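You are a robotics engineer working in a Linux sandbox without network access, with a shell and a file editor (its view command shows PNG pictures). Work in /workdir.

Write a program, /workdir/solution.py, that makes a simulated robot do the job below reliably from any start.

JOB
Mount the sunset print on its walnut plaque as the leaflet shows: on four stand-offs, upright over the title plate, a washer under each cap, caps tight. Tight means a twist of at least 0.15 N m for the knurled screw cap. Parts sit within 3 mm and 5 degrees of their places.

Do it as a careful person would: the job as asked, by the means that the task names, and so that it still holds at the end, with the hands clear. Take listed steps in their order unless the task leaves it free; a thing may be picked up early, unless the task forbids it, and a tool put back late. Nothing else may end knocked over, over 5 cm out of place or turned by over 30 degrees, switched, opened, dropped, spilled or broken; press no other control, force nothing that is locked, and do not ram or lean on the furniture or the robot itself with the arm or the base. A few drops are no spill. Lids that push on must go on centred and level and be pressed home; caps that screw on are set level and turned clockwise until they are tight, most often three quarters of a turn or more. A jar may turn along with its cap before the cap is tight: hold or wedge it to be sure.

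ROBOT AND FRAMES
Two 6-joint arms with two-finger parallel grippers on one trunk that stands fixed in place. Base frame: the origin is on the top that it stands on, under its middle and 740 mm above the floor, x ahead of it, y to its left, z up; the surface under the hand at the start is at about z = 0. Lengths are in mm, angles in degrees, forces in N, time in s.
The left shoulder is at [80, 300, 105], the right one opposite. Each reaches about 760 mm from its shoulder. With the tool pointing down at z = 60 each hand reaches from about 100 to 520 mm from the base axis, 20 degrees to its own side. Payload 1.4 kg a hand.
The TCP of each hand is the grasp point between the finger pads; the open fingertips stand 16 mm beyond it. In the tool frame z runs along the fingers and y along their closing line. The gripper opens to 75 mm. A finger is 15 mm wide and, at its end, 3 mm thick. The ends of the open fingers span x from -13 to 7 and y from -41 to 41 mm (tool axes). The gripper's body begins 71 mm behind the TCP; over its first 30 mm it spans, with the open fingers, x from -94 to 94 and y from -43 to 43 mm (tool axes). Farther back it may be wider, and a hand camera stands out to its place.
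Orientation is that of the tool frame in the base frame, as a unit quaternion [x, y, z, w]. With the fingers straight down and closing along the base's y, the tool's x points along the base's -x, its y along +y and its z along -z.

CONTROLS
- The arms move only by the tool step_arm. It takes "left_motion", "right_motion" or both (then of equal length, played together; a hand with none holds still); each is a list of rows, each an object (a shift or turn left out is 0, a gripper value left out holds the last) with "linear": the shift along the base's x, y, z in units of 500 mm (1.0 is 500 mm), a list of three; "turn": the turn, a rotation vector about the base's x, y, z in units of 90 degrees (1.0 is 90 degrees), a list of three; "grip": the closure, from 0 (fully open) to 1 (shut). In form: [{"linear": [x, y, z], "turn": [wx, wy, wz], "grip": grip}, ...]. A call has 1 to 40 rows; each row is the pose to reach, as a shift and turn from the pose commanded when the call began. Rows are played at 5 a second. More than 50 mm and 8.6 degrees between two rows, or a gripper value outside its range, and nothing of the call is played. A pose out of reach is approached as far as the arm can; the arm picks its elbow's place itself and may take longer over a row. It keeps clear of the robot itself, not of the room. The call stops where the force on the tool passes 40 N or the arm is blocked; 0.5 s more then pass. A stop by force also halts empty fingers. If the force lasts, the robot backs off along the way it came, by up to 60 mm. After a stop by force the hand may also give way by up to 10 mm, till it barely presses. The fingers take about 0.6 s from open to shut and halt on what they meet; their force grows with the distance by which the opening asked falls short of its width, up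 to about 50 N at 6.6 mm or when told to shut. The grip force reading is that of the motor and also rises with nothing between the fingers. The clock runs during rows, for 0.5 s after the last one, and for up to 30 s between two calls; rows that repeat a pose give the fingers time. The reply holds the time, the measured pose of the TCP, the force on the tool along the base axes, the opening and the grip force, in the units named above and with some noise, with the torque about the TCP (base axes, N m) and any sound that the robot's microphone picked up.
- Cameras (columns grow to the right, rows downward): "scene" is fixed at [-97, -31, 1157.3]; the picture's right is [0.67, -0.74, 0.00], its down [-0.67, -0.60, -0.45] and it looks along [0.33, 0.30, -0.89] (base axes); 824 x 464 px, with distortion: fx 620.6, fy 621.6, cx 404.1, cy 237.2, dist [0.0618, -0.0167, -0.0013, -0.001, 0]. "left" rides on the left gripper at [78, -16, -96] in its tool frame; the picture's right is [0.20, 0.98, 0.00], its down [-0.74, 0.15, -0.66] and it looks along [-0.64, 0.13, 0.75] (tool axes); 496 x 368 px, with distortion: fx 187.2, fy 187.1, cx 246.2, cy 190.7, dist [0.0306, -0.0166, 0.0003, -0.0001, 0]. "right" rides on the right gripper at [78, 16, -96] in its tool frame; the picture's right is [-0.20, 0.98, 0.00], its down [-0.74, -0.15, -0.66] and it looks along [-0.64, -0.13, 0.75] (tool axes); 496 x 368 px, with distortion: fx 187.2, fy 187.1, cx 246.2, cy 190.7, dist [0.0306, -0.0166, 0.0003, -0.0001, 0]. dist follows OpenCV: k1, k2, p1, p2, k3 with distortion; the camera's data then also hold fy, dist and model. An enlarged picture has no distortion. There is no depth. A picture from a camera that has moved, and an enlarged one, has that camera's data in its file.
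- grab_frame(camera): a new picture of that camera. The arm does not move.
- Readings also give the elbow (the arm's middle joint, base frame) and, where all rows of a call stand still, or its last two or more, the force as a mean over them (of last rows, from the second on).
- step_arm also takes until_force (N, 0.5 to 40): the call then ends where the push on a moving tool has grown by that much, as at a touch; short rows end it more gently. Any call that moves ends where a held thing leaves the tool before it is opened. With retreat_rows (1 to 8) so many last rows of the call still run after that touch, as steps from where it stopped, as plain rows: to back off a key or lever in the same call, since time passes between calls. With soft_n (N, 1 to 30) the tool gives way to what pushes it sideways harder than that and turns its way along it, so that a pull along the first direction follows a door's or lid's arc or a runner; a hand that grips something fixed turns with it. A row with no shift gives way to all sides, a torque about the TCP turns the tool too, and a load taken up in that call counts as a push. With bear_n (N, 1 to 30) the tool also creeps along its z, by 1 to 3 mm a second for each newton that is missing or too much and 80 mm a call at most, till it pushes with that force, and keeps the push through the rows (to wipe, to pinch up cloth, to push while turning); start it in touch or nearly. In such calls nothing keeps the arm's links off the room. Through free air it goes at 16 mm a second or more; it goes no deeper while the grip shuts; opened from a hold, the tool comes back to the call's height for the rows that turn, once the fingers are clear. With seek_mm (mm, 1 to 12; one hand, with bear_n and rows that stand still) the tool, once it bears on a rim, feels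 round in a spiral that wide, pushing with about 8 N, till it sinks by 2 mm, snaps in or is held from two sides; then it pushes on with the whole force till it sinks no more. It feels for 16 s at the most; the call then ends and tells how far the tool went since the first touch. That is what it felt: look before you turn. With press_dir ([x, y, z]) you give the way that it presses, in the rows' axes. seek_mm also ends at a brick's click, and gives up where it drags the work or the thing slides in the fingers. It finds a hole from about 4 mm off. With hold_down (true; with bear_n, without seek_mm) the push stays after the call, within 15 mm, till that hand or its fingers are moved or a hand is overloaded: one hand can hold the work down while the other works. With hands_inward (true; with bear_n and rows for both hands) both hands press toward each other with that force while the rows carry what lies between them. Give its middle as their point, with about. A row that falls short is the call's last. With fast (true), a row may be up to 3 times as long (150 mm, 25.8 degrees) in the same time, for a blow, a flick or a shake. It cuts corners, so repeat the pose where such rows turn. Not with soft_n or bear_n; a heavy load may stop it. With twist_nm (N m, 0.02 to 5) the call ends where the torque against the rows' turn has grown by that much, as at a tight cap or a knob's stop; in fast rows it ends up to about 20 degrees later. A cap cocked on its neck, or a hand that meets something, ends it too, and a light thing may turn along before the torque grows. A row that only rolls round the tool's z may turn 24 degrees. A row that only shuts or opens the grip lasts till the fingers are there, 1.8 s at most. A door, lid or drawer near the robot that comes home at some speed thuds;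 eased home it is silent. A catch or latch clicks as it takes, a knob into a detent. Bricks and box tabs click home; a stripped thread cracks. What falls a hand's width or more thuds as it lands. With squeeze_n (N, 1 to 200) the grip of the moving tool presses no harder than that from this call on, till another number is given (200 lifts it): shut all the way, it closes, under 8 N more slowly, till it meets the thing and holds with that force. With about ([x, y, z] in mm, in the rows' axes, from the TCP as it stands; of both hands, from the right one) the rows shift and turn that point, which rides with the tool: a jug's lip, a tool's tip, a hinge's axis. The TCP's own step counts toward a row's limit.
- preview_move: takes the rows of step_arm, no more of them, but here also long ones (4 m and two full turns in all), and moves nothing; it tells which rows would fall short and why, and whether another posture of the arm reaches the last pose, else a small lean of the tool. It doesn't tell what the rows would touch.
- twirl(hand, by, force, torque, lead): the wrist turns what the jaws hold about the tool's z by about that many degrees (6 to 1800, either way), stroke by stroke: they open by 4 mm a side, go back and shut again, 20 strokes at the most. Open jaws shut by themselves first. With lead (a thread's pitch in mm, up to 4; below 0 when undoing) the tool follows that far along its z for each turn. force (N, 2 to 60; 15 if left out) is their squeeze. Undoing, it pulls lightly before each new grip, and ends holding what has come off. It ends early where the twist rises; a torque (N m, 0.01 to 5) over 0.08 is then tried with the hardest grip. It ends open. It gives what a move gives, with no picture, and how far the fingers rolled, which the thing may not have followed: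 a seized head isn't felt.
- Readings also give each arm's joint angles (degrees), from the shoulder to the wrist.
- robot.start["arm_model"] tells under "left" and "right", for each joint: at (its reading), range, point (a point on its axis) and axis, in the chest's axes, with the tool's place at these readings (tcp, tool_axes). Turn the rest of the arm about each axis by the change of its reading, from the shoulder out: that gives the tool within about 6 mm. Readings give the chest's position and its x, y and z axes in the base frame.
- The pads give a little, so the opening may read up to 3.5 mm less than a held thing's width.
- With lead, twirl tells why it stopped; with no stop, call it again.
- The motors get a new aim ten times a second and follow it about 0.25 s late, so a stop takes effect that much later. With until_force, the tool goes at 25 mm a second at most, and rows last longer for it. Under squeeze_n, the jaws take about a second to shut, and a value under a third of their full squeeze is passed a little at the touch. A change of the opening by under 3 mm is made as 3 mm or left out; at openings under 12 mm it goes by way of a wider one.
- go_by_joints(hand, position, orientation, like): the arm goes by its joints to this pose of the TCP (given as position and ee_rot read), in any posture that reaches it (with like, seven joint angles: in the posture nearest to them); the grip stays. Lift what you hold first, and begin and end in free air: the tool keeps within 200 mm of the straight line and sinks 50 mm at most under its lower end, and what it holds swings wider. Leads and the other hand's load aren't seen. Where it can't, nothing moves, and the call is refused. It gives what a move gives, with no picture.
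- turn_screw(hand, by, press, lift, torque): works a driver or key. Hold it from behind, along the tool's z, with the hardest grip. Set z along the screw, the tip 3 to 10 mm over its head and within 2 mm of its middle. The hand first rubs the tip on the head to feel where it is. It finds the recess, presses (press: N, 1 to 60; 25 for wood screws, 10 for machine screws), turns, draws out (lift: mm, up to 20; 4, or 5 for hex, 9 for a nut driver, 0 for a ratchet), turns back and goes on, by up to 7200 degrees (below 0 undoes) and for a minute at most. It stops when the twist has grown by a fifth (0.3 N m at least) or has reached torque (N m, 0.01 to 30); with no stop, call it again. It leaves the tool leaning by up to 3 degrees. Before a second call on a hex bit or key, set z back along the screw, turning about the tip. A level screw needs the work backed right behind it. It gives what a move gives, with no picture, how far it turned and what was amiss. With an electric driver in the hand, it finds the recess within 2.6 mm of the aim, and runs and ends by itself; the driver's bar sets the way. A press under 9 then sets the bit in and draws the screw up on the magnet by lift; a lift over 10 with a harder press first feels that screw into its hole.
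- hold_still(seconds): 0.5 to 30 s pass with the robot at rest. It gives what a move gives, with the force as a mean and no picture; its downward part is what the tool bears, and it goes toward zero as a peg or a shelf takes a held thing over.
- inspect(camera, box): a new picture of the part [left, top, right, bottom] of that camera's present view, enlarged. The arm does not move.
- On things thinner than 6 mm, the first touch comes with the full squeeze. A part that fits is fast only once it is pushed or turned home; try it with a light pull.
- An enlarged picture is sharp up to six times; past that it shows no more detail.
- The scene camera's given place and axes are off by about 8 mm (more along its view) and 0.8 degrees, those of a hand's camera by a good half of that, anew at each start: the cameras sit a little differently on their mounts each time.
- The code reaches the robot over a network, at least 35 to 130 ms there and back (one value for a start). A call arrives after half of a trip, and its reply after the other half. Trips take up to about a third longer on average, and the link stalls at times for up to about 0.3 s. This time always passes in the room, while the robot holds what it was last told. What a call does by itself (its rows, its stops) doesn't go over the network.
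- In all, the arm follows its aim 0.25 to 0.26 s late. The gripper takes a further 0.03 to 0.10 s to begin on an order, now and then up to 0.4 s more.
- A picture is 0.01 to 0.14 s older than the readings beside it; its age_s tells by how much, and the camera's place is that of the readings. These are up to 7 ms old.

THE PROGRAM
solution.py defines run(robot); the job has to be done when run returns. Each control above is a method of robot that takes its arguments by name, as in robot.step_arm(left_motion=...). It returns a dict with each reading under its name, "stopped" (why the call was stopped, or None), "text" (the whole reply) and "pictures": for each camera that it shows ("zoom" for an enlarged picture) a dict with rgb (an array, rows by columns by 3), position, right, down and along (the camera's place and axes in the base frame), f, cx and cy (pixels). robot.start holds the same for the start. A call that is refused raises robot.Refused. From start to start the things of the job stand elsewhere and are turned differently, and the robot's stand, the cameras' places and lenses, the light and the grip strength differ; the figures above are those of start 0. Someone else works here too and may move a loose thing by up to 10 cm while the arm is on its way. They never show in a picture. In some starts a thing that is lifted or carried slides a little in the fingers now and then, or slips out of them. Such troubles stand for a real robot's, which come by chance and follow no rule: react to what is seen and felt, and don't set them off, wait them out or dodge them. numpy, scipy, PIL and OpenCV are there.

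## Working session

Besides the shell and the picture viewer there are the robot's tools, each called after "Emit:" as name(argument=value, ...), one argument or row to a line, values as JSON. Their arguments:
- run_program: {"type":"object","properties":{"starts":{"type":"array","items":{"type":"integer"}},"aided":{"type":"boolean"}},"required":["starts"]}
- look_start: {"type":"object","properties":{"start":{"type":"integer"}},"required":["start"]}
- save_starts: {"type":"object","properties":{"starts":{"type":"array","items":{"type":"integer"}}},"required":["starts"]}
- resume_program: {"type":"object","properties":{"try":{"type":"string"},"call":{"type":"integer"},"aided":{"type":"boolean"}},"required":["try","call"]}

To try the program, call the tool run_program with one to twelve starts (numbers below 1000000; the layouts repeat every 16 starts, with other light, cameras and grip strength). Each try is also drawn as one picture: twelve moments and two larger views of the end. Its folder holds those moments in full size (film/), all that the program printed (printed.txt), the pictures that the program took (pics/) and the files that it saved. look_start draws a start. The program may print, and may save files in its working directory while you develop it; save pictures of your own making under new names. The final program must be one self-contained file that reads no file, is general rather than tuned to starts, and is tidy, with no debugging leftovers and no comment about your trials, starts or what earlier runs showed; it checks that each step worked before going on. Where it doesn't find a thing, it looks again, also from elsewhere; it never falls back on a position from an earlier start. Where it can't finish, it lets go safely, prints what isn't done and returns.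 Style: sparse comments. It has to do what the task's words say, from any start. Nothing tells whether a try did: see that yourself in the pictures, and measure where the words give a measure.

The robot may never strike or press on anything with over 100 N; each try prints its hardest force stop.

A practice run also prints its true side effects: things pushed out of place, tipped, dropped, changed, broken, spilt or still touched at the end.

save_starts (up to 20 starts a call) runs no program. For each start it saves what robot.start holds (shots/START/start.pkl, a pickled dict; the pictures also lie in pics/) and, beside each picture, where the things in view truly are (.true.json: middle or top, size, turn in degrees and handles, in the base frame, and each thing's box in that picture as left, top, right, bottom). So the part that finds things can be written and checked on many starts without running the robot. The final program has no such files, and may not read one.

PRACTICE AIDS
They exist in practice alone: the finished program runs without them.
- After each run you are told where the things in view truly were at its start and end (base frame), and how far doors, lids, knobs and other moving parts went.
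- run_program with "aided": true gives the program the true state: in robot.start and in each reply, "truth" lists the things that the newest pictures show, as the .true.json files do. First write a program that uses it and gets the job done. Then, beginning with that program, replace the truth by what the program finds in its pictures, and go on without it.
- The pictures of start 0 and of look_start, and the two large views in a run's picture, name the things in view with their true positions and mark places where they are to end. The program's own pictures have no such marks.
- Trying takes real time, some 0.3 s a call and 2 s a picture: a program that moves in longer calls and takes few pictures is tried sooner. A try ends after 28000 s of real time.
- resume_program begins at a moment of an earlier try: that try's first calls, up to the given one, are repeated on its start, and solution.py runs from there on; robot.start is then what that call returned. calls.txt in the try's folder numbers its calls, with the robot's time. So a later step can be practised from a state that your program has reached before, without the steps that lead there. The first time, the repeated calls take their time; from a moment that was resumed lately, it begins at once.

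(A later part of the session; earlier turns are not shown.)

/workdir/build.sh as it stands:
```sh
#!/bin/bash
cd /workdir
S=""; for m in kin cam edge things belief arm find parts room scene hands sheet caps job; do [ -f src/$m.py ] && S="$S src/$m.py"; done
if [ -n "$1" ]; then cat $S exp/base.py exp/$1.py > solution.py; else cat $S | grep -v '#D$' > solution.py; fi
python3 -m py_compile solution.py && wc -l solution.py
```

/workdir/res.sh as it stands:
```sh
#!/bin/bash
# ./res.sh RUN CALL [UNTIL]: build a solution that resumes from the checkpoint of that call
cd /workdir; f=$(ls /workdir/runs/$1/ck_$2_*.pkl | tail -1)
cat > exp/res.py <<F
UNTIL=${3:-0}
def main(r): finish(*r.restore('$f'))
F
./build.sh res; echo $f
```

```bash
cd /workdir; head -150 runs/020_start0/printed.txt | cut -c1-210
```

```text
== Survey call 0 cpu 1
  overhead 20.0 [298.29 422.18 -90.75] (np.float64(0.99), 398)
  overhead 41.0 [376.74 709.25 -85.44] (np.float64(0.99), 153)
  overhead 8.0 [336.77 162.43 -78.94] (np.float64(1.0), 120)
  parts [('b', 152, 253, 1.5), ('c', 156, 76, 1.7), ('b', 336, 209, 1.9), ('b', 470, 284, 1.4), ('w', 266, 227, 1.8), ('w', 274, 176, 2.1), ('c', 488, 139, 1.2), ('w', 286, 125, 1.6), ('b', 397, 9, 1.4), ('w', 
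== Hardware call 23 cpu 8
pick barrel left [470.4  284.26   9.5 ] 0.6 of 4
  seen barrel 0.95 [0.61 3.09 0.06] [0.   0.01 1.  ]
  shut 19.8 [-0.33  0.43 -0.93 -0.02  0.22 -0.03] [ 1.  -0.8 -0.5]
seat 1 90 -0.4
    held 0.88 [-0.9   0.86 10.46] [ 0.54  0.86 -0.61] -0.0
    plaque 0.93 318 [-0.06 -0.16 -0.22] miss [-5.95 -2.84 20.94]
    held 0.97 [-0.96  0.89 10.83] [ 0.47  0.89 -0.24] 0.1
    plaque 0.88 276 [-0.5  -0.13 -0.22] miss [0.59 0.23 5.31]
    held 0.95 [-0.85  0.89 10.83] [ 0.59  0.89 -0.24] 0.1
    plaque 0.84 262 [-0.28  0.01 -0.05] miss [0.05 0.13 4.41]
  dip 6.2 [-0.17  0.88  0.6  -0.44  0.61  0.67] [-0.4  0.5  1.7]
  check 0.83 [-0.23  0.13  0.13  0.11 -0.33 -0.11]
pick barrel left [335.59 208.52  17.5 ] 0.5 of 3
  seen barrel 0.00 [ 15.08 -22.68  -0.01] [0. 0. 1.]
SETBACK the barrel is not where it was ['step', 'pick', 'examine']
pick barrel left [320.91 160.89  17.5 ] 0.3 of 3
  seen barrel 0.95 [ 0.19 -0.21  1.35] [0.   0.01 1.  ]
  shut 19.8 [-1.46 -0.06 -1.28  0.17  0.37  0.13] [ 2.8  0.3 -0.2]
seat 0 330 0.4
    held 1.00 [-0.84  0.93 10.55] [ 0.95  0.93 -0.16] 0.4
    plaque 0.79 286 [1.27 0.63 1.03] miss [-4.15 -2.25 16.32]
    held 0.97 [-0.84  0.8  10.64] [ 0.94  0.8  -0.07] 0.4
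    plaque 0.74 213 [0.28 0.74 1.01] miss [ 0.42 -0.3   3.13]
  dip 7.1 [-0.43  0.89  0.37 -0.29 -0.73  0.59] [-1.1 -0.4  1.1]
  check 0.78 [ 0.82 -0.11  1.4   0.2   0.25 -0.19]
pick barrel left [397.39   8.91   9.5 ] 0.7 of 2
  seen barrel 0.85 [2.14 2.87 2.86] [0.01 0.02 1.  ]
  shut 18.9 [-1.99  0.59 -1.86  0.2   0.26 -0.22] [-2.9  2.3  1.8]
seat 2 90 -1.3
    held 0.88 [-0.84  0.75 10.19] [0.25 0.75 0.06] -1.2
    plaque 0.92 263 [-0.42 -1.26 -0.14] miss [-3.56  0.31 18.03]
    held 0.90 [-1.    0.81 10.45] [0.1  0.81 0.32] -1.2
    plaque 0.88 197 [-0.43 -0.32 -0.08] miss [-0.16 -0.58  3.7 ]
  dip 6.9 [-0.35  0.74  0.62 -0.42  0.38 -0.63] [0.3 0.3 1.3]
  check 0.88 [-1.41 -0.34  0.38  0.17 -0.24 -0.27]
pick barrel left [151.85 253.22   9.5 ] 1.0 of 1
  seen barrel 0.95 [-0.46  2.23  0.77] [0.   0.01 1.  ]
  shut 18.9 [-0.25 -0.02  0.4  -0.04 -0.73 -0.22] [0.2 0.5 3.4]
seat 3 315 1.0
    held 0.98 [-0.65  0.77 12.16] [ 0.44  0.77 -0.26] 1.0
    plaque 0.74 227 [1.05 0.31 0.28] miss [-3.   -1.56 16.07]
    held 1.00 [-0.71  0.7  12.25] [ 0.38  0.7  -0.17] 1.0
    plaque 0.70 182 [1.02 0.07 0.32] miss [0.29 0.11 3.26]
  dip 5.5 [-0.22  1.1   0.01 -0.15 -0.53  0.5 ] [-1.3 -0.7  0.3]
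  check 0.88 [ 1.77 -0.08  1.14  0.32 -0.36  0.26]
== Mounting call 143 cpu 16
print plan ('l', 1, 28, 0, 1.0) None 0.2 0.9 0.9 0.9
  print seen None
SETBACK the print is not where it was ['step', 'take']
search 1
  found print 0.95 211 [374.68 709.26  41.63] [ 0.01 -0.03  1.  ]
print plan ('l', 1, 55, 0, 1.0) None 0.6 1.0 0.9 0.9
  print seen (np.float64(0.8214285714285714), array([-0.38,  1.99,  1.45,  0.25, -0.06, -2.46]))
SETBACK the print is not where it was ['step', 'take']
print plan ('l', 1, 28, 0, 1.0) None 2.2 2.6 0.9 0.9
  print seen (np.float64(0.8631578947368421), array([ 0.34,  0.89,  1.85,  0.32, -0.06, -0.34]))
  shut 0.6 tilt 10.0 [-0.8   2.02  2.55  0.8  -0.05  0.25] [-0.7  5.4 -1.5]
    sheet 0.58 154 [  1.21 -10.18  -2.07  -0.86  -0.35   1.58] 0.29
    plaque [(np.float64(0.79), 91), (np.float64(0.73), 147)]
    sheet 0.58 143 [-0.71  2.81  1.46  1.27 -0.1  -0.05] 0.28
    line_up gave up [[0.55 1.96 2.02]
 [0.   1.88 8.74]]
    plaque [(np.float64(0.9), 104), (np.float64(0.71), 61)]
    sheet 0.46 124 [ 0.56 -0.6   0.47 -0.35 -0.1  -0.02] 0.37
    off [[0.2, -1.8, 4.2], [0.2, 0.1, 10.0]]
    plaque [(np.float64(0.92), 101), (np.float64(0.62), 55)]
    sheet 0.48 130 [ 0.12 -0.11 -0.23  0.26  0.26 -0.06] 0.31
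    off [[-0.0, 0.8, 2.5], [0.2, 1.1, 9.3]]
    plaque [(np.float64(0.97), 99), (np.float64(0.69), 60)]
    sheet 0.52 141 [ 0.09  0.29 -0.06 -0.08  0.01  0.04] 0.28
    off [[0.8, 0.1, 3.2], [0.4, 1.0, 9.1]]
    plaque [(np.float64(0.92), 152), (np.float64(0.55), 48)]
    sheet 0.63 172 [ 0.57  0.3   0.2   0.28 -0.61  0.09] 0.25
  dip [[0.9, -1.7, -2.0], [0.8, -1.8, -7.1]] [-0.48  1.29  0.16  1.3   0.37  0.25] [-0.9 -0.2  3.3]
    line_up gave up [[-0.27  0.52  1.74]
 [-0.54  0.97  6.24]]
    plaque [(np.float64(0.94), 101), (np.float64(0.57), 46)]
    sheet 0.49 131 [ 0.35  0.57 -0.37 -0.28  0.48  0.12] 0.32
    off [[0.5, 2.3, 1.7], [0.3, 2.1, 8.4]]
    line_up gave up [[ 0.1  -0.63  4.97]
 [-0.42  2.53  8.87]]
    plaque [(np.float64(0.95), 110), (np.float64(0.56), 45)]
    sheet 0.45 120 [-0.7  -0.06  0.1   0.05  0.16 -0.2 ] 0.31
    off [[-1.3, 0.4, 1.3], [-0.4, 0.0, 7.8]]
    line_up gave up [[0.35 2.85 0.89]
 [0.16 1.41 9.93]]
    plaque [(np.float64(0.92), 110), (np.float64(0.65), 52)]
    sheet 0.46 125 [ 0.59  0.14 -0.14  0.12 -0.05  0.24] 0.32
    off [[0.3, -3.6, 2.9], [0.1, -2.0, 6.3]]
    plaque [(np.float64(0.94), 159), (np.float64(0.52), 44)]
    sheet 0.49 132 [-0.67  0.08  0.35  0.16 -0.25 -0.  ] 0.29
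  dip [[-0.2, -1.7, -2.9], [-0.7, -1.7, -7.3]] [-0.36  1.12 -0.48  0.91  0.11 -0.9 ] [-0.4 -0.7  1.8]
    plaque [(np.float64(0.97), 172), (np.float64(0.64), 53)]
  seated? [(np.float64(0.51), 140), (np.float64(0.41), 109)] [[2.2, -0.8, -8.1], [2.2, -0.4, -9.9], [2.0, -0.4, -8.3], [2.0, -0.9, -6.5]]
== Hardware call 392 cpu 32
pick washer left [264.78 228.32  18.5 ] 2.4 of 4
  seen washer 0.91 [-1.43 -3.96  0.02] [ 0. -0.  1.]
  shut 18.9 [-0.34  1.02 -0.06  0.21 -0.16 -0.12] [ 2.2 -0.2  0.3]
seat 1 90 0.1
    held 0.89 [ 0.57  0.69 10.  ] [ 0.63  0.69 -0.94] -0.4
    plaque 0.91 221 [ 0.42 -0.9   0.65] miss [-3.86 -1.73 19.58]
    held 0.85 [ 0.48  0.68 10.03] [ 0.54  0.68 -0.91] -0.3
    plaque 0.90 176 [-0.45 -0.55  0.54] miss [ 0.94 -0.24  4.08]
    held 0.76 [0.51 0.68 9.98] [ 0.57  0.68 -0.96] -0.3
    plaque 0.89 173 [-0.54 -0.32  0.5 ] miss [-0.    0.16  3.86]
  dip 5.9 [ 0.19  0.87  0.24 -0.14  0.62  0.73] [-0.2 -1.7  1.4]
  check 0.46 [-0.03 -0.    0.04  0.14  0.1  -0.  ]
pick washer left [275.15 177.93  18.5 ] 2.1 of 3
  seen washer 0.88 [-2.3  -5.4   0.34] [ 0. -0.  1.]
  shut 18.9 [-1.02 -0.63 -0.37 -0.12  0.08 -0.22] [ 3.2 -2.2 -0.7]
seat 0 330 -0.1
    held 0.85 [-3.17  0.75 10.59] [-1.27  0.75 -0.03] -0.0
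    plaque 0.88 223 [0.49 0.72 0.83] miss [-2.66 -0.98 14.66]
    held 0.94 [-3.2   0.74 10.62] [-1.3   0.74 -0.01] -0.0
    plaque 0.91 245 [0.31 0.92 0.82] miss [-0.09 -0.07  4.1 ]
  dip 6.7 [ 0.27  1.33  0.42 -0.2  -0.54  0.81] [ 0.4 -1.3  5.6]
  check 0.74 [ 0.34  0.31  0.34 -0.03 -0.24 -0.  ]
pick washer left [283.78 120.86  18.5 ] 2.4 of 2
  seen washer 0.91 [-0.02  1.89  0.73] [-0.    0.01  1.  ]
  shut 20.1 [ 0.65 -1.45  1.43 -0.25 -0.07 -0.33] [ 0.1 -0.3  0.9]
seat 2 90 -0.2
    held 0.79 [ 1.05  0.73 12.14] [ 0.72  0.73 -0.28] -0.3
    plaque 0.85 195 [ 0.08  0.87 -0.07] miss [-2.77 -4.31 17.08]
    held 0.86 [ 1.1   0.73 12.14] [ 0.76  0.73 -0.29] -0.3
    plaque 0.86 183 [-0.18  1.12 -0.07] miss [ 0.29 -0.6   2.81]
    held 0.87 [ 1.13  0.73 12.15] [ 0.79  0.73 -0.27] -0.4
    plaque 0.84 181 [-0.19  0.93 -0.16] miss [-0.09 -0.1   4.26]
  dip 6.8 [ 0.38  0.95  0.3  -0.23  0.7  -0.66] [0.2 0.3 0.9]
  check 0.79 [-1.54  0.58 -0.05 -0.09  0.05  0.  ]
pick washer left [294.53  73.17  18.5 ] 2.5 of 1
  seen washer 0.91 [-1.87 -2.36  1.19] [ 0.   -0.01  1.  ]
  shut 20.1 [-0.72 -0.2  -0.7  -0.06  0.15 -0.07] [ 1.3 -1.7  0.2]
seat 3 315 -0.3
    held 0.92 [-1.8   0.78 10.12] [-0.25  0.78 -0.17] -0.3
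    plaque 0.67 171 [0.79 0.64 0.88] miss [-1.42  0.6  17.74]
    held 0.82 [-1.83  0.77 10.17] [-0.28  0.77 -0.13] -0.3
    plaque 0.62 125 [0.58 0.8  0.84] miss [0.49 0.02 5.22]
  dip 6.7 [ 0.43  1.24  0.12 -0.04  0.83  0.95] [ 0.4 -1.5  3.4]
  check 0.87 [-0.02 -0.37  0.43  0.27  0.28  0.  ]
== Caps call 500 cpu 39
pick cap left [442.78 546.63   6.  ] 0.2 of 4
  seen cap 0.92 [-0.33 -2.21  0.03] [-0.01  0.03  1.  ]
  shut 21.0 [-0.11 -0.14 -0.02  0.12 -0.2   0.22] [-5.1 -1.   0.7]
seat 1 90 -1.5
```

```bash
cd /workdir && wc -l src/*.py exp/base.py && cat build.sh res.sh && sed -n 150,400p runs/020_start0/printed.txt | cut -c1-220
```

```text
   247 src/arm.py
    51 src/belief.py
    89 src/cam.py
    87 src/caps.py
   134 src/edge.py
   151 src/find.py
   273 src/hands.py
    65 src/job.py
   123 src/kin.py
   133 src/parts.py
   150 src/room.py
   237 src/scene.py
   340 src/sheet.py
   164 src/things.py
    62 exp/base.py
  2306 total
#!/bin/bash
cd /workdir
S=""; for m in kin cam edge things belief arm find parts room scene hands sheet caps job; do [ -f src/$m.py ] && S="$S src/$m.py"; done
if [ -n "$1" ]; then cat $S exp/base.py exp/$1.py > solution.py; else cat $S | grep -v '#D$' > solution.py; fi
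python3 -m py_compile solution.py && wc -l solution.py
#!/bin/bash
# ./res.sh RUN CALL [UNTIL]: build a solution that resumes from the checkpoint of that call
cd /workdir; f=$(ls /workdir/runs/$1/ck_$2_*.pkl | tail -1)
cat > exp/res.py <<F
UNTIL=${3:-0}
def main(r): finish(*r.restore('$f'))
F
./build.sh res; echo $f
seat 1 90 -1.5
    held 0.70 [-1.36  1.01 13.25] [-0.41  1.01  0.8 ] -1.4
    plaque 0.89 196 [ 0.55 -0.09  1.42] miss [-4.46 -2.47 16.55]
    held 0.85 [-1.06  0.94 12.86] [-0.1   0.94  0.41] -0.9
    plaque 0.87 184 [0.21 0.31 1.18] miss [ 0.14 -0.85  5.81]
    held 0.81 [-0.95  0.96 12.73] [0.01 0.96 0.28] -0.9
    plaque 0.87 187 [0.26 0.03 1.13] miss [0.22 0.26 4.97]
  dip 6.0 [ 0.11  0.85  0.46 -0.28  0.44 -0.22] [-0.2  1.1  4.5]
tighten 1 left 0.0 [450] 17
    cap 0.84 z 51.67 [-1.44 -0.31] plaque 0.83 [295.85 417.46 -90.38]
    cap 0.75 z 51.17 [-0.5  -0.08] plaque 0.78 [295.83 417.46 -90.38]
  stroke 0 w 21.0 turned 160 None [-0.24 -0.68  0.43  0.88 -0.79  1.04] [ 2.1  0.8 -0.2] [0.08, 0.01, 0.08] [-0.27  0.41 -0.35]
    cap 0.78 z 50.68 [-0.65  0.04] plaque 0.77 [295.81 417.46 -90.38]
  stroke 1 w 21.0 turned 160 None [-0.13 -0.77  0.61  0.65 -0.73  1.27] [2.8 1.5 0.8] [0.0, -0.05, 0.11] [-0.49 -0.28  0.14]
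    cap 0.79 z 50.68 [-0.74  0.23] plaque 0.75 [295.8  417.45 -90.38]
  stroke 2 w 20.7 turned 159 None [-0.36 -0.72  0.65  0.55 -0.92  1.42] [3.4 1.  0.7] [0.08, -0.06, 0.07] [-0.98  0.68  0.44]
    cap 0.78 z 50.29 [-0.8   0.29] plaque 0.74 [295.79 417.43 -90.38]
  stroke 3 w 20.7 turned 160 None [-0.08 -0.77  0.63  0.57 -1.06  1.58] [2.9 1.3 2.1] [0.04, -0.08, 0.11] [-0.84 -0.15  0.34]
    cap 0.79 z 49.96 [-0.78  0.2 ] plaque 0.75 [295.78 417.42 -90.38]
  stroke 4 w 21.0 turned 160 None [-0.07 -0.49  0.56  0.53 -0.82  1.47] [2.3 0.2 2.1] [0.07, 0.06, 0.06] [-1.   -0.21  0.98]
    cap 0.75 z 49.60 [-0.82  0.14] plaque 0.74 [295.78 417.41 -90.38]
  stroke 5 w 20.7 turned 160 None [-0.29 -0.72  0.57  0.58 -0.72  1.51] [2.7 0.7 0.3] [0.08, -0.01, 0.06] [-1.07  0.07  0.07]
    cap 0.78 z 49.05 [-0.79  0.09] plaque 0.74 [295.78 417.4  -90.38]
  stroke 6 w 20.7 turned 160 None [-0.26 -0.6   0.49  0.57 -0.83  1.17] [2.3 1.2 2. ] [-0.03, -0.09, 0.09] [-1.12  0.54  0.26]
    cap 0.75 z 48.86 [-1.41  0.08] plaque 0.78 [295.79 417.41 -90.38]
  stroke 7 w 20.7 turned 160 None [-0.26 -0.4   0.37  0.76 -0.63  0.96] [3.4 2.2 2.3] [0.0, 0.03, 0.08] [-0.54 -0.33  0.13]
    cap 0.75 z 48.13 [-0.91  0.14] plaque 0.74 [295.78 417.4  -90.38]
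  stroke 8 w 21.0 turned 160 None [-0.34 -0.8   0.59  0.57 -0.71  1.42] [ 2.8  1.5 -1.2] [-0.01, -0.03, 0.14] [-1.12  0.18 -0.17]
    cap 0.74 z 47.72 [-0.86  0.2 ] plaque 0.73 [295.78 417.4  -90.38]
  stroke 9 w 20.7 turned 160 None [-0.18 -0.7   0.38  0.96 -0.2   1.66] [ 3.  -0.2  0.2] [0.04, 0.07, 0.15] [-0.4  -1.91 -1.08]
    cap 0.68 z 48.10 [-1.43  0.09] plaque 0.78 [295.79 417.41 -90.39]
  stroke 10 w 20.7 turned 159 None [-0.35 -0.73  0.43  0.96 -0.31  1.82] [3.  1.4 0.3] [0.01, -0.02, 0.16] [-0.32 -1.13 -0.97]
    cap 0.69 z 47.73 [-0.84  0.33] plaque 0.73 [295.79 417.4  -90.39]
  stroke 11 w 20.7 turned 160 None [-0.26 -0.6   0.28  1.06 -0.27  1.71] [2.8 0.1 0.6] [0.0, 0.03, 0.1] [-0.39 -1.52 -1.19]
    cap 0.74 z 48.30 [-1.39  0.22] plaque 0.78 [295.8  417.41 -90.39]
  stroke 12 w 20.7 turned 160 None [-0.18 -0.92  0.6   0.71 -0.19  1.64] [2.3 0.9 1.4] [0.03, -0.01, 0.13] [-0.32 -2.16 -0.87]
    cap 0.72 z 48.31 [-1.46  0.15] plaque 0.77 [295.81 417.41 -90.39]
  stroke 13 w 20.7 turned 160 None [-0.09 -0.85  0.43  0.89 -0.38  1.68] [ 2.8  0.3 -0.1] [0.04, 0.01, 0.13] [-0.36 -2.64 -1.41]
pick cap left [161.66 498.89   6.  ] 0.5 of 3
  seen cap 0.89 [-2.18 -5.33  3.15] [0.04 0.   1.  ]
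  shut 20.7 [ 1.43  0.67  0.43  0.14 -0.34  0.11] [-0.1  0.   0.4]
seat 0 330 0.2
    held 0.94 [-1.95  0.98 14.63] [-1.65  0.98  2.21] 2.4
    plaque 0.82 210 [0.67 0.79 0.44] miss [ 0.56 -1.83 13.53]
    held 0.96 [-1.68  0.9  14.13] [-1.37  0.9   1.7 ] 2.0
    plaque 0.85 235 [0.42 0.49 0.51] miss [-0.52  0.48  3.83]
    held 0.96 [-1.69  0.91 14.14] [-1.39  0.91  1.71] 2.0
    plaque 0.85 236 [0.52 0.67 0.52] miss [-0.16  0.06  3.65]
  dip 4.6 [ 0.26  1.38  0.01  0.13 -0.57  0.99] [-1.2 -1.5  3.5]
tighten 0 left 0.0 [490] 17
    cap 0.88 z 52.47 [-0.88 -0.53] plaque 0.73 [295.84 417.5  -90.38]
    cap 0.93 z 53.12 [-0.74 -0.7 ] plaque 0.66 [295.87 417.51 -90.38]
  stroke 0 w 21.0 turned 160 None [-0.37 -0.82  0.45 -0.37 -0.64  1.61] [0.8 2.1 2.2] [-0.04, 0.01, 0.08] [-0.67 -0.22 -0.4 ]
    cap 0.91 z 52.94 [-0.81 -0.92] plaque 0.62 [295.9  417.53 -90.39]
  stroke 1 w 21.0 turned 160 None [-0.39 -0.93  0.32 -0.28 -0.52  1.33] [2.2 3.1 1.5] [0.02, 0.01, 0.06] [-0.54 -0.66 -1.58]
    cap 0.91 z 52.25 [-1.   -0.83] plaque 0.64 [295.92 417.54 -90.39]
  stroke 2 w 20.7 turned 160 None [-0.38 -0.74  0.22 -0.27 -0.64  1.3 ] [2.2 3.1 1.7] [-0.08, 0.04, 0.06] [-1.17 -0.45 -0.99]
    cap 0.89 z 52.02 [-0.94 -0.93] plaque 0.62 [295.93 417.57 -90.39]
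  stroke 3 w 20.7 turned 160 None [-0.38 -0.81  0.75 -0.66 -0.61  1.57] [1.4 1.8 2.4] [-0.02, -0.03, 0.07] [-0.33  0.07  0.95]
    cap 0.84 z 51.37 [-0.73 -0.62] plaque 0.62 [295.96 417.59 -90.39]
  stroke 4 w 21.0 turned 160 None [-0.39 -1.04  0.46 -0.32 -0.52  1.48] [1.6 2.6 1.1] [0.07, -0.1, 0.07] [-0.65 -0.05 -1.43]
    cap 0.85 z 50.88 [-0.77 -0.63] plaque 0.63 [295.98 417.61 -90.4 ]
  stroke 5 w 21.0 turned 160 None [-0.39 -0.83  0.33 -0.36 -0.61  1.19] [3.3 4.  1.6] [-0.02, 0.16, 0.06] [-1.25 -0.11 -0.91]
    cap 0.91 z 50.76 [-0.77 -0.86] plaque 0.65 [296.   417.63 -90.4 ]
  stroke 6 w 21.0 turned 160 None [-0.34 -1.02  0.43 -0.36 -0.29  1.14] [3.7 1.5 1.1] [0.08, 0.0, 0.08] [-0.41 -0.44 -1.48]
    cap 0.91 z 50.16 [-0.84 -0.79] plaque 0.64 [296.01 417.65 -90.4 ]
  stroke 7 w 21.0 turned 160 None [-0.45 -0.94  0.53 -0.54 -0.66  1.5 ] [1.5 1.4 1.8] [0.12, -0.05, 0.08] [-1.19 -0.32 -0.63]
    cap 0.82 z 49.69 [-0.91 -0.77] plaque 0.62 [296.03 417.67 -90.4 ]
  stroke 8 w 21.0 turned 159 None [-0.42 -0.73  0.32 -0.35 -0.69  2.01] [2.  3.2 2.2] [-0.07, 0.03, 0.2] [-1.79 -0.26 -0.4 ]
    cap 0.84 z 49.56 [-0.89 -1.  ] plaque 0.63 [296.04 417.69 -90.4 ]
  stroke 9 w 20.7 turned 159 None [-0.12 -0.98  0.53 -0.19 -0.6   2.5 ] [2.4 1.7 1.8] [0.03, 0.05, 0.2] [ 1.19 -1.17 -0.87]
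    cap 0.86 z 49.23 [-0.83 -0.72] plaque 0.65 [296.06 417.7  -90.41]
  stroke 10 w 20.7 turned 159 None [-0.29 -0.95  0.52 -0.13 -0.14  2.39] [1.6 2.6 1.5] [-0.02, 0.01, 0.19] [ 1.15 -0.78 -0.98]
    cap 0.85 z 49.16 [-0.74 -0.64] plaque 0.64 [296.07 417.72 -90.41]
  stroke 11 w 20.7 turned 159 None [-0.12 -0.8   0.2   0.11 -0.6   2.3 ] [2.9 1.6 1.7] [0.02, -0.02, 0.18] [ 1.32 -1.41 -1.51]
    cap 0.88 z 49.16 [-0.76 -0.63] plaque 0.65 [296.08 417.73 -90.41]
  stroke 12 w 20.7 turned 160 None [-0.16 -0.96  0.47 -0.16 -0.45  1.99] [3.4 2.6 0.5] [-0.02, 0.06, 0.14] [ 1.56 -1.39 -1.19]
    cap 0.86 z 49.26 [-0.77 -0.67] plaque 0.65 [296.1  417.75 -90.41]
  stroke 13 w 20.7 turned 159 None [-0.22 -1.13  0.57 -0.19 -0.27  2.17] [1.3 2.3 1.1] [0.07, -0.02, 0.18] [ 1.65 -1.34 -1.64]
pick cap left [156.48  76.38   6.  ] 0.9 of 2
  seen cap 0.90 [-0.13 -2.33  0.58] [-0.    0.01  1.  ]
  shut 21.0 [ 3.68 -5.32 -0.2  -0.9  -0.84  0.87] [ 2.4 -0.9  2.6]
seat 2 90 0.4
    held 0.94 [-0.43  1.15 12.05] [0.08 1.15 0.38] 2.4
    plaque 0.86 194 [-1.05  1.09 -0.88] miss [-0.96 -0.88 15.93]
    held 0.85 [-0.03  1.1  11.67] [0.49 1.1  0.01] 1.4
    plaque 0.80 170 [-1.14  0.91 -0.59] miss [ 0.23 -0.54  3.85]
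  dip 7.6 [-0.1   0.85  0.68 -0.43  0.48 -0.25] [-0.9  0.8  4.7]
tighten 2 left 0.0 [450] 17
    cap 0.93 z 52.21 [-0.81 -0.56] plaque 0.79 [296.05 417.79 -90.41]
    cap 0.70 z 52.01 [-0.88 -0.17] plaque 0.74 [296.03 417.77 -90.41]
  stroke 0 w 21.0 turned 160 None [-0.29 -0.97  0.68 -0.75 -0.8   1.74] [3.1 1.3 3.1] [-0.03, 0.04, 0.04] [-1.71  0.13  0.23]
    cap 0.79 z 51.69 [-0.96 -0.3 ] plaque 0.72 [296.02 417.77 -90.41]
  stroke 1 w 21.0 turned 160 None [-0.38 -1.15  0.69 -0.67 -0.68  1.47] [2.7 1.7 1.6] [0.0, -0.04, 0.08] [-1.32  0.87 -0.61]
    cap 0.66 z 50.91 [-0.69 -0.08] plaque 0.76 [296.   417.77 -90.41]
  stroke 2 w 21.0 turned 160 None [-0.19 -0.98  0.58 -0.36 -0.34  1.75] [3.5 2.  2.2] [-0.04, -0.04, 0.08] [-0.47 -1.58 -0.54]
    cap 0.70 z 50.60 [-0.85 -0.15] plaque 0.70 [295.99 417.76 -90.41]
  stroke 3 w 21.0 turned 160 None [-0.29 -1.1   0.86 -0.77 -0.62  1.57] [1.9 0.4 1.8] [-0.06, -0.09, 0.06] [-0.7  -0.1   0.32]
    cap 0.71 z 50.19 [-0.7  -0.25] plaque 0.75 [295.98 417.75 -90.41]
  stroke 4 w 20.7 turned 160 None [-0.25 -0.93  0.65 -0.46 -0.6   1.37] [2.9 1.  2.4] [-0.04, 0.08, 0.07] [-0.29 -0.75  0.07]
    cap 0.74 z 49.74 [-0.67 -0.25] plaque 0.77 [295.98 417.75 -90.41]
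  stroke 5 w 20.7 turned 160 None [-0.28 -0.9   0.49 -0.35 -0.68  1.23] [3.4 0.1 1.3] [0.0, 0.08, 0.09] [-0.56 -0.11 -0.43]
    cap 0.70 z 49.29 [-0.66 -0.24] plaque 0.76 [295.97 417.74 -90.41]
  stroke 6 w 21.0 turned 160 None [-0.32 -0.81  0.57 -0.36 -0.41  1.48] [3.9 0.5 3.6] [-0.05, -0.02, 0.02] [-0.36 -0.83  0.13]
    cap 0.70 z 48.69 [-0.73 -0.13] plaque 0.74 [295.97 417.73 -90.41]
  stroke 7 w 20.7 turned 160 None [-0.31 -0.99  0.62 -0.44 -0.61  1.48] [ 1.  -0.5  1.7] [0.02, -0.11, 0.05] [-0.59 -0.2  -0.31]
    cap 0.78 z 47.94 [-0.76  0.04] plaque 0.80 [295.96 417.72 -90.41]
  stroke 8 w 20.7 turned 160 None [-0.3  -1.    0.47 -0.18 -0.51  1.68] [3.4 0.9 2.1] [-0.04, 0.02, 0.04] [-0.37 -0.73 -1.15]
    cap 0.70 z 47.64 [-0.64 -0.01] plaque 0.77 [295.95 417.72 -90.41]
  stroke 9 w 21.0 turned 159 None [-0.46 -0.81  0.2   0.25 -0.27  1.91] [3.9 0.8 1.7] [0.0, 0.06, 0.21] [ 0.11 -0.7  -1.76]
    cap 0.72 z 47.34 [-0.86  0.21] plaque 0.72 [295.95 417.71 -90.41]
  stroke 10 w 20.7 turned 159 None [-0.31 -1.08  0.6  -0.07 -0.34  2.57] [3.4 0.8 2.5] [-0.04, 0.09, 0.24] [ 0.29 -1.27 -1.13]
    cap 0.69 z 47.56 [-0.63  0.03] plaque 0.72 [295.94 417.71 -90.41]
  stroke 11 w 20.7 turned 160 None [-0.35 -0.84  0.36  0.14 -0.17  1.86] [ 4.4 -0.3  1.5] [0.01, 0.12, 0.18] [ 0.64 -1.34 -1.16]
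    cap 0.65 z 47.57 [-0.57  0.03] plaque 0.77 [295.94 417.71 -90.41]
  stroke 12 w 20.7 turned 159 None [-0.45 -1.21  0.67 -0.09 -0.24  2.81] [3.8 0.6 1.7] [-0.02, -0.02, 0.25] [ 0.21 -0.98 -1.56]
    cap 0.69 z 47.65 [-0.6   0.03] plaque 0.80 [295.93 417.7  -90.41]
  stroke 13 w 20.7 turned 159 None [-0.49 -1.04  0.48  0.05 -0.1   2.5 ] [3.1 1.3 1.3] [-0.05, -0.01, 0.25] [ 0.17 -0.95 -1.63]
pick cap left [487.74 138.84   6.  ] 1.1 of 1
  seen cap 0.89 [ 0.05 -3.09 -0.33] [ 0.03 -0.01  1.  ]
  shut 21.0 [ 1.66 -1.14 -2.3  -0.07  0.18 -0.03] [-0.9 -0.3  2.7]
seat 3 315 -0.6
    held 0.78 [-2.75  0.87 11.12] [-0.59  0.87  0.58] -0.5
    plaque 0.66 143 [0.42 2.19 0.87] miss [ 0.53 -2.62 13.21]
    held 0.86 [-2.52  0.91 10.71] [-0.36  0.91  0.17] -0.8
    plaque 0.70 112 [0.62 1.59 0.53] miss [0.01 0.48 5.19]
  dip 1.9 [ 0.47  1.8  -1.26  0.03 -0.48 -0.57] [-4.7 -2.5  1.5]
    held 0.94 [-2.68  0.97 10.63] [-0.51  0.97  0.1 ] 0.5
    plaque 0.69 122 [0.61 1.14 0.47] miss [-0.12  0.39  2.84]
  dip 2.2 [-0.16  1.88 -1.28  0.93 -0.44 -0.58] [-4.1 -0.8  0.9]
    held 0.98 [-2.67  1.17 10.5 ] [-0.51  1.17 -0.03] -0.5
    plaque 0.67 123 [0.77 1.29 0.47] miss [ 1.05 -1.41  4.97]
  dip 5.2 [ 0.49  1.31 -1.42  1.07 -0.32 -0.33] [-2.6 -1.8 -1.6]
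tighten 3 left 0.0 [480] 17
search 2
SETBACK the plaque is not where it was ['step', 'tighten', 'height']
tighten 3 left 0.0 [480] 17
search 3
SETBACK the plaque is not where it was ['step', 'tighten', 'height']
tighten 3 left 0.0 [480] 17
search 4
SETBACK the plaque is not where it was ['step', 'tighten', 'height']
tighten 3 left 0.0 [480] 17
    cap 0.79 z 52.28 [-2.07 -0.3 ] plaque 0.57 [296.46 417.97 -90.27]
search 5
SETBACK no clear path ['step', 'tighten', 'height', 'find_plaque', 'search', 'survey', 'travel']
tighten 3 left 0.0 [480] 17
search 6
SETBACK the plaque is not where it was ['step', 'tighten', 'height']
tighten 3 left 0.0 [480] 17
search 7
SETBACK the plaque is not where it was ['step', 'tighten', 'height']
tighten 3 left 0.0 [480] 17
    cap 0.77 z 52.79 [-1.82 -0.62] plaque 0.55 [296.77 418.17 -90.2 ]
search 8
SETBACK no clear path ['step', 'tighten', 'height', 'find_plaque', 'search', 'survey', 'travel']
tighten 3 left 0.0 [480] 17
search 9
SETBACK the plaque is not where it was ['step', 'tighten', 'height']
tighten 3 left 0.0 [480] 17
search 10
SETBACK the plaque is not where it was ['step', 'tighten', 'height']
tighten 3 left 0.0 [480] 17
    cap 0.75 z 52.63 [-1.94 -0.53] plaque 0.57 [296.81 418.35 -90.19]
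search 11
SETBACK no clear path ['step', 'tighten', 'height', 'find_plaque', 'search', 'survey', 'travel']
tighten 3 left 0.0 [480] 17
search 12
SETBACK the plaque is not where it was ['step', 'tighten', 'height']
Not done: the caps (the plaque is not where it was).
```

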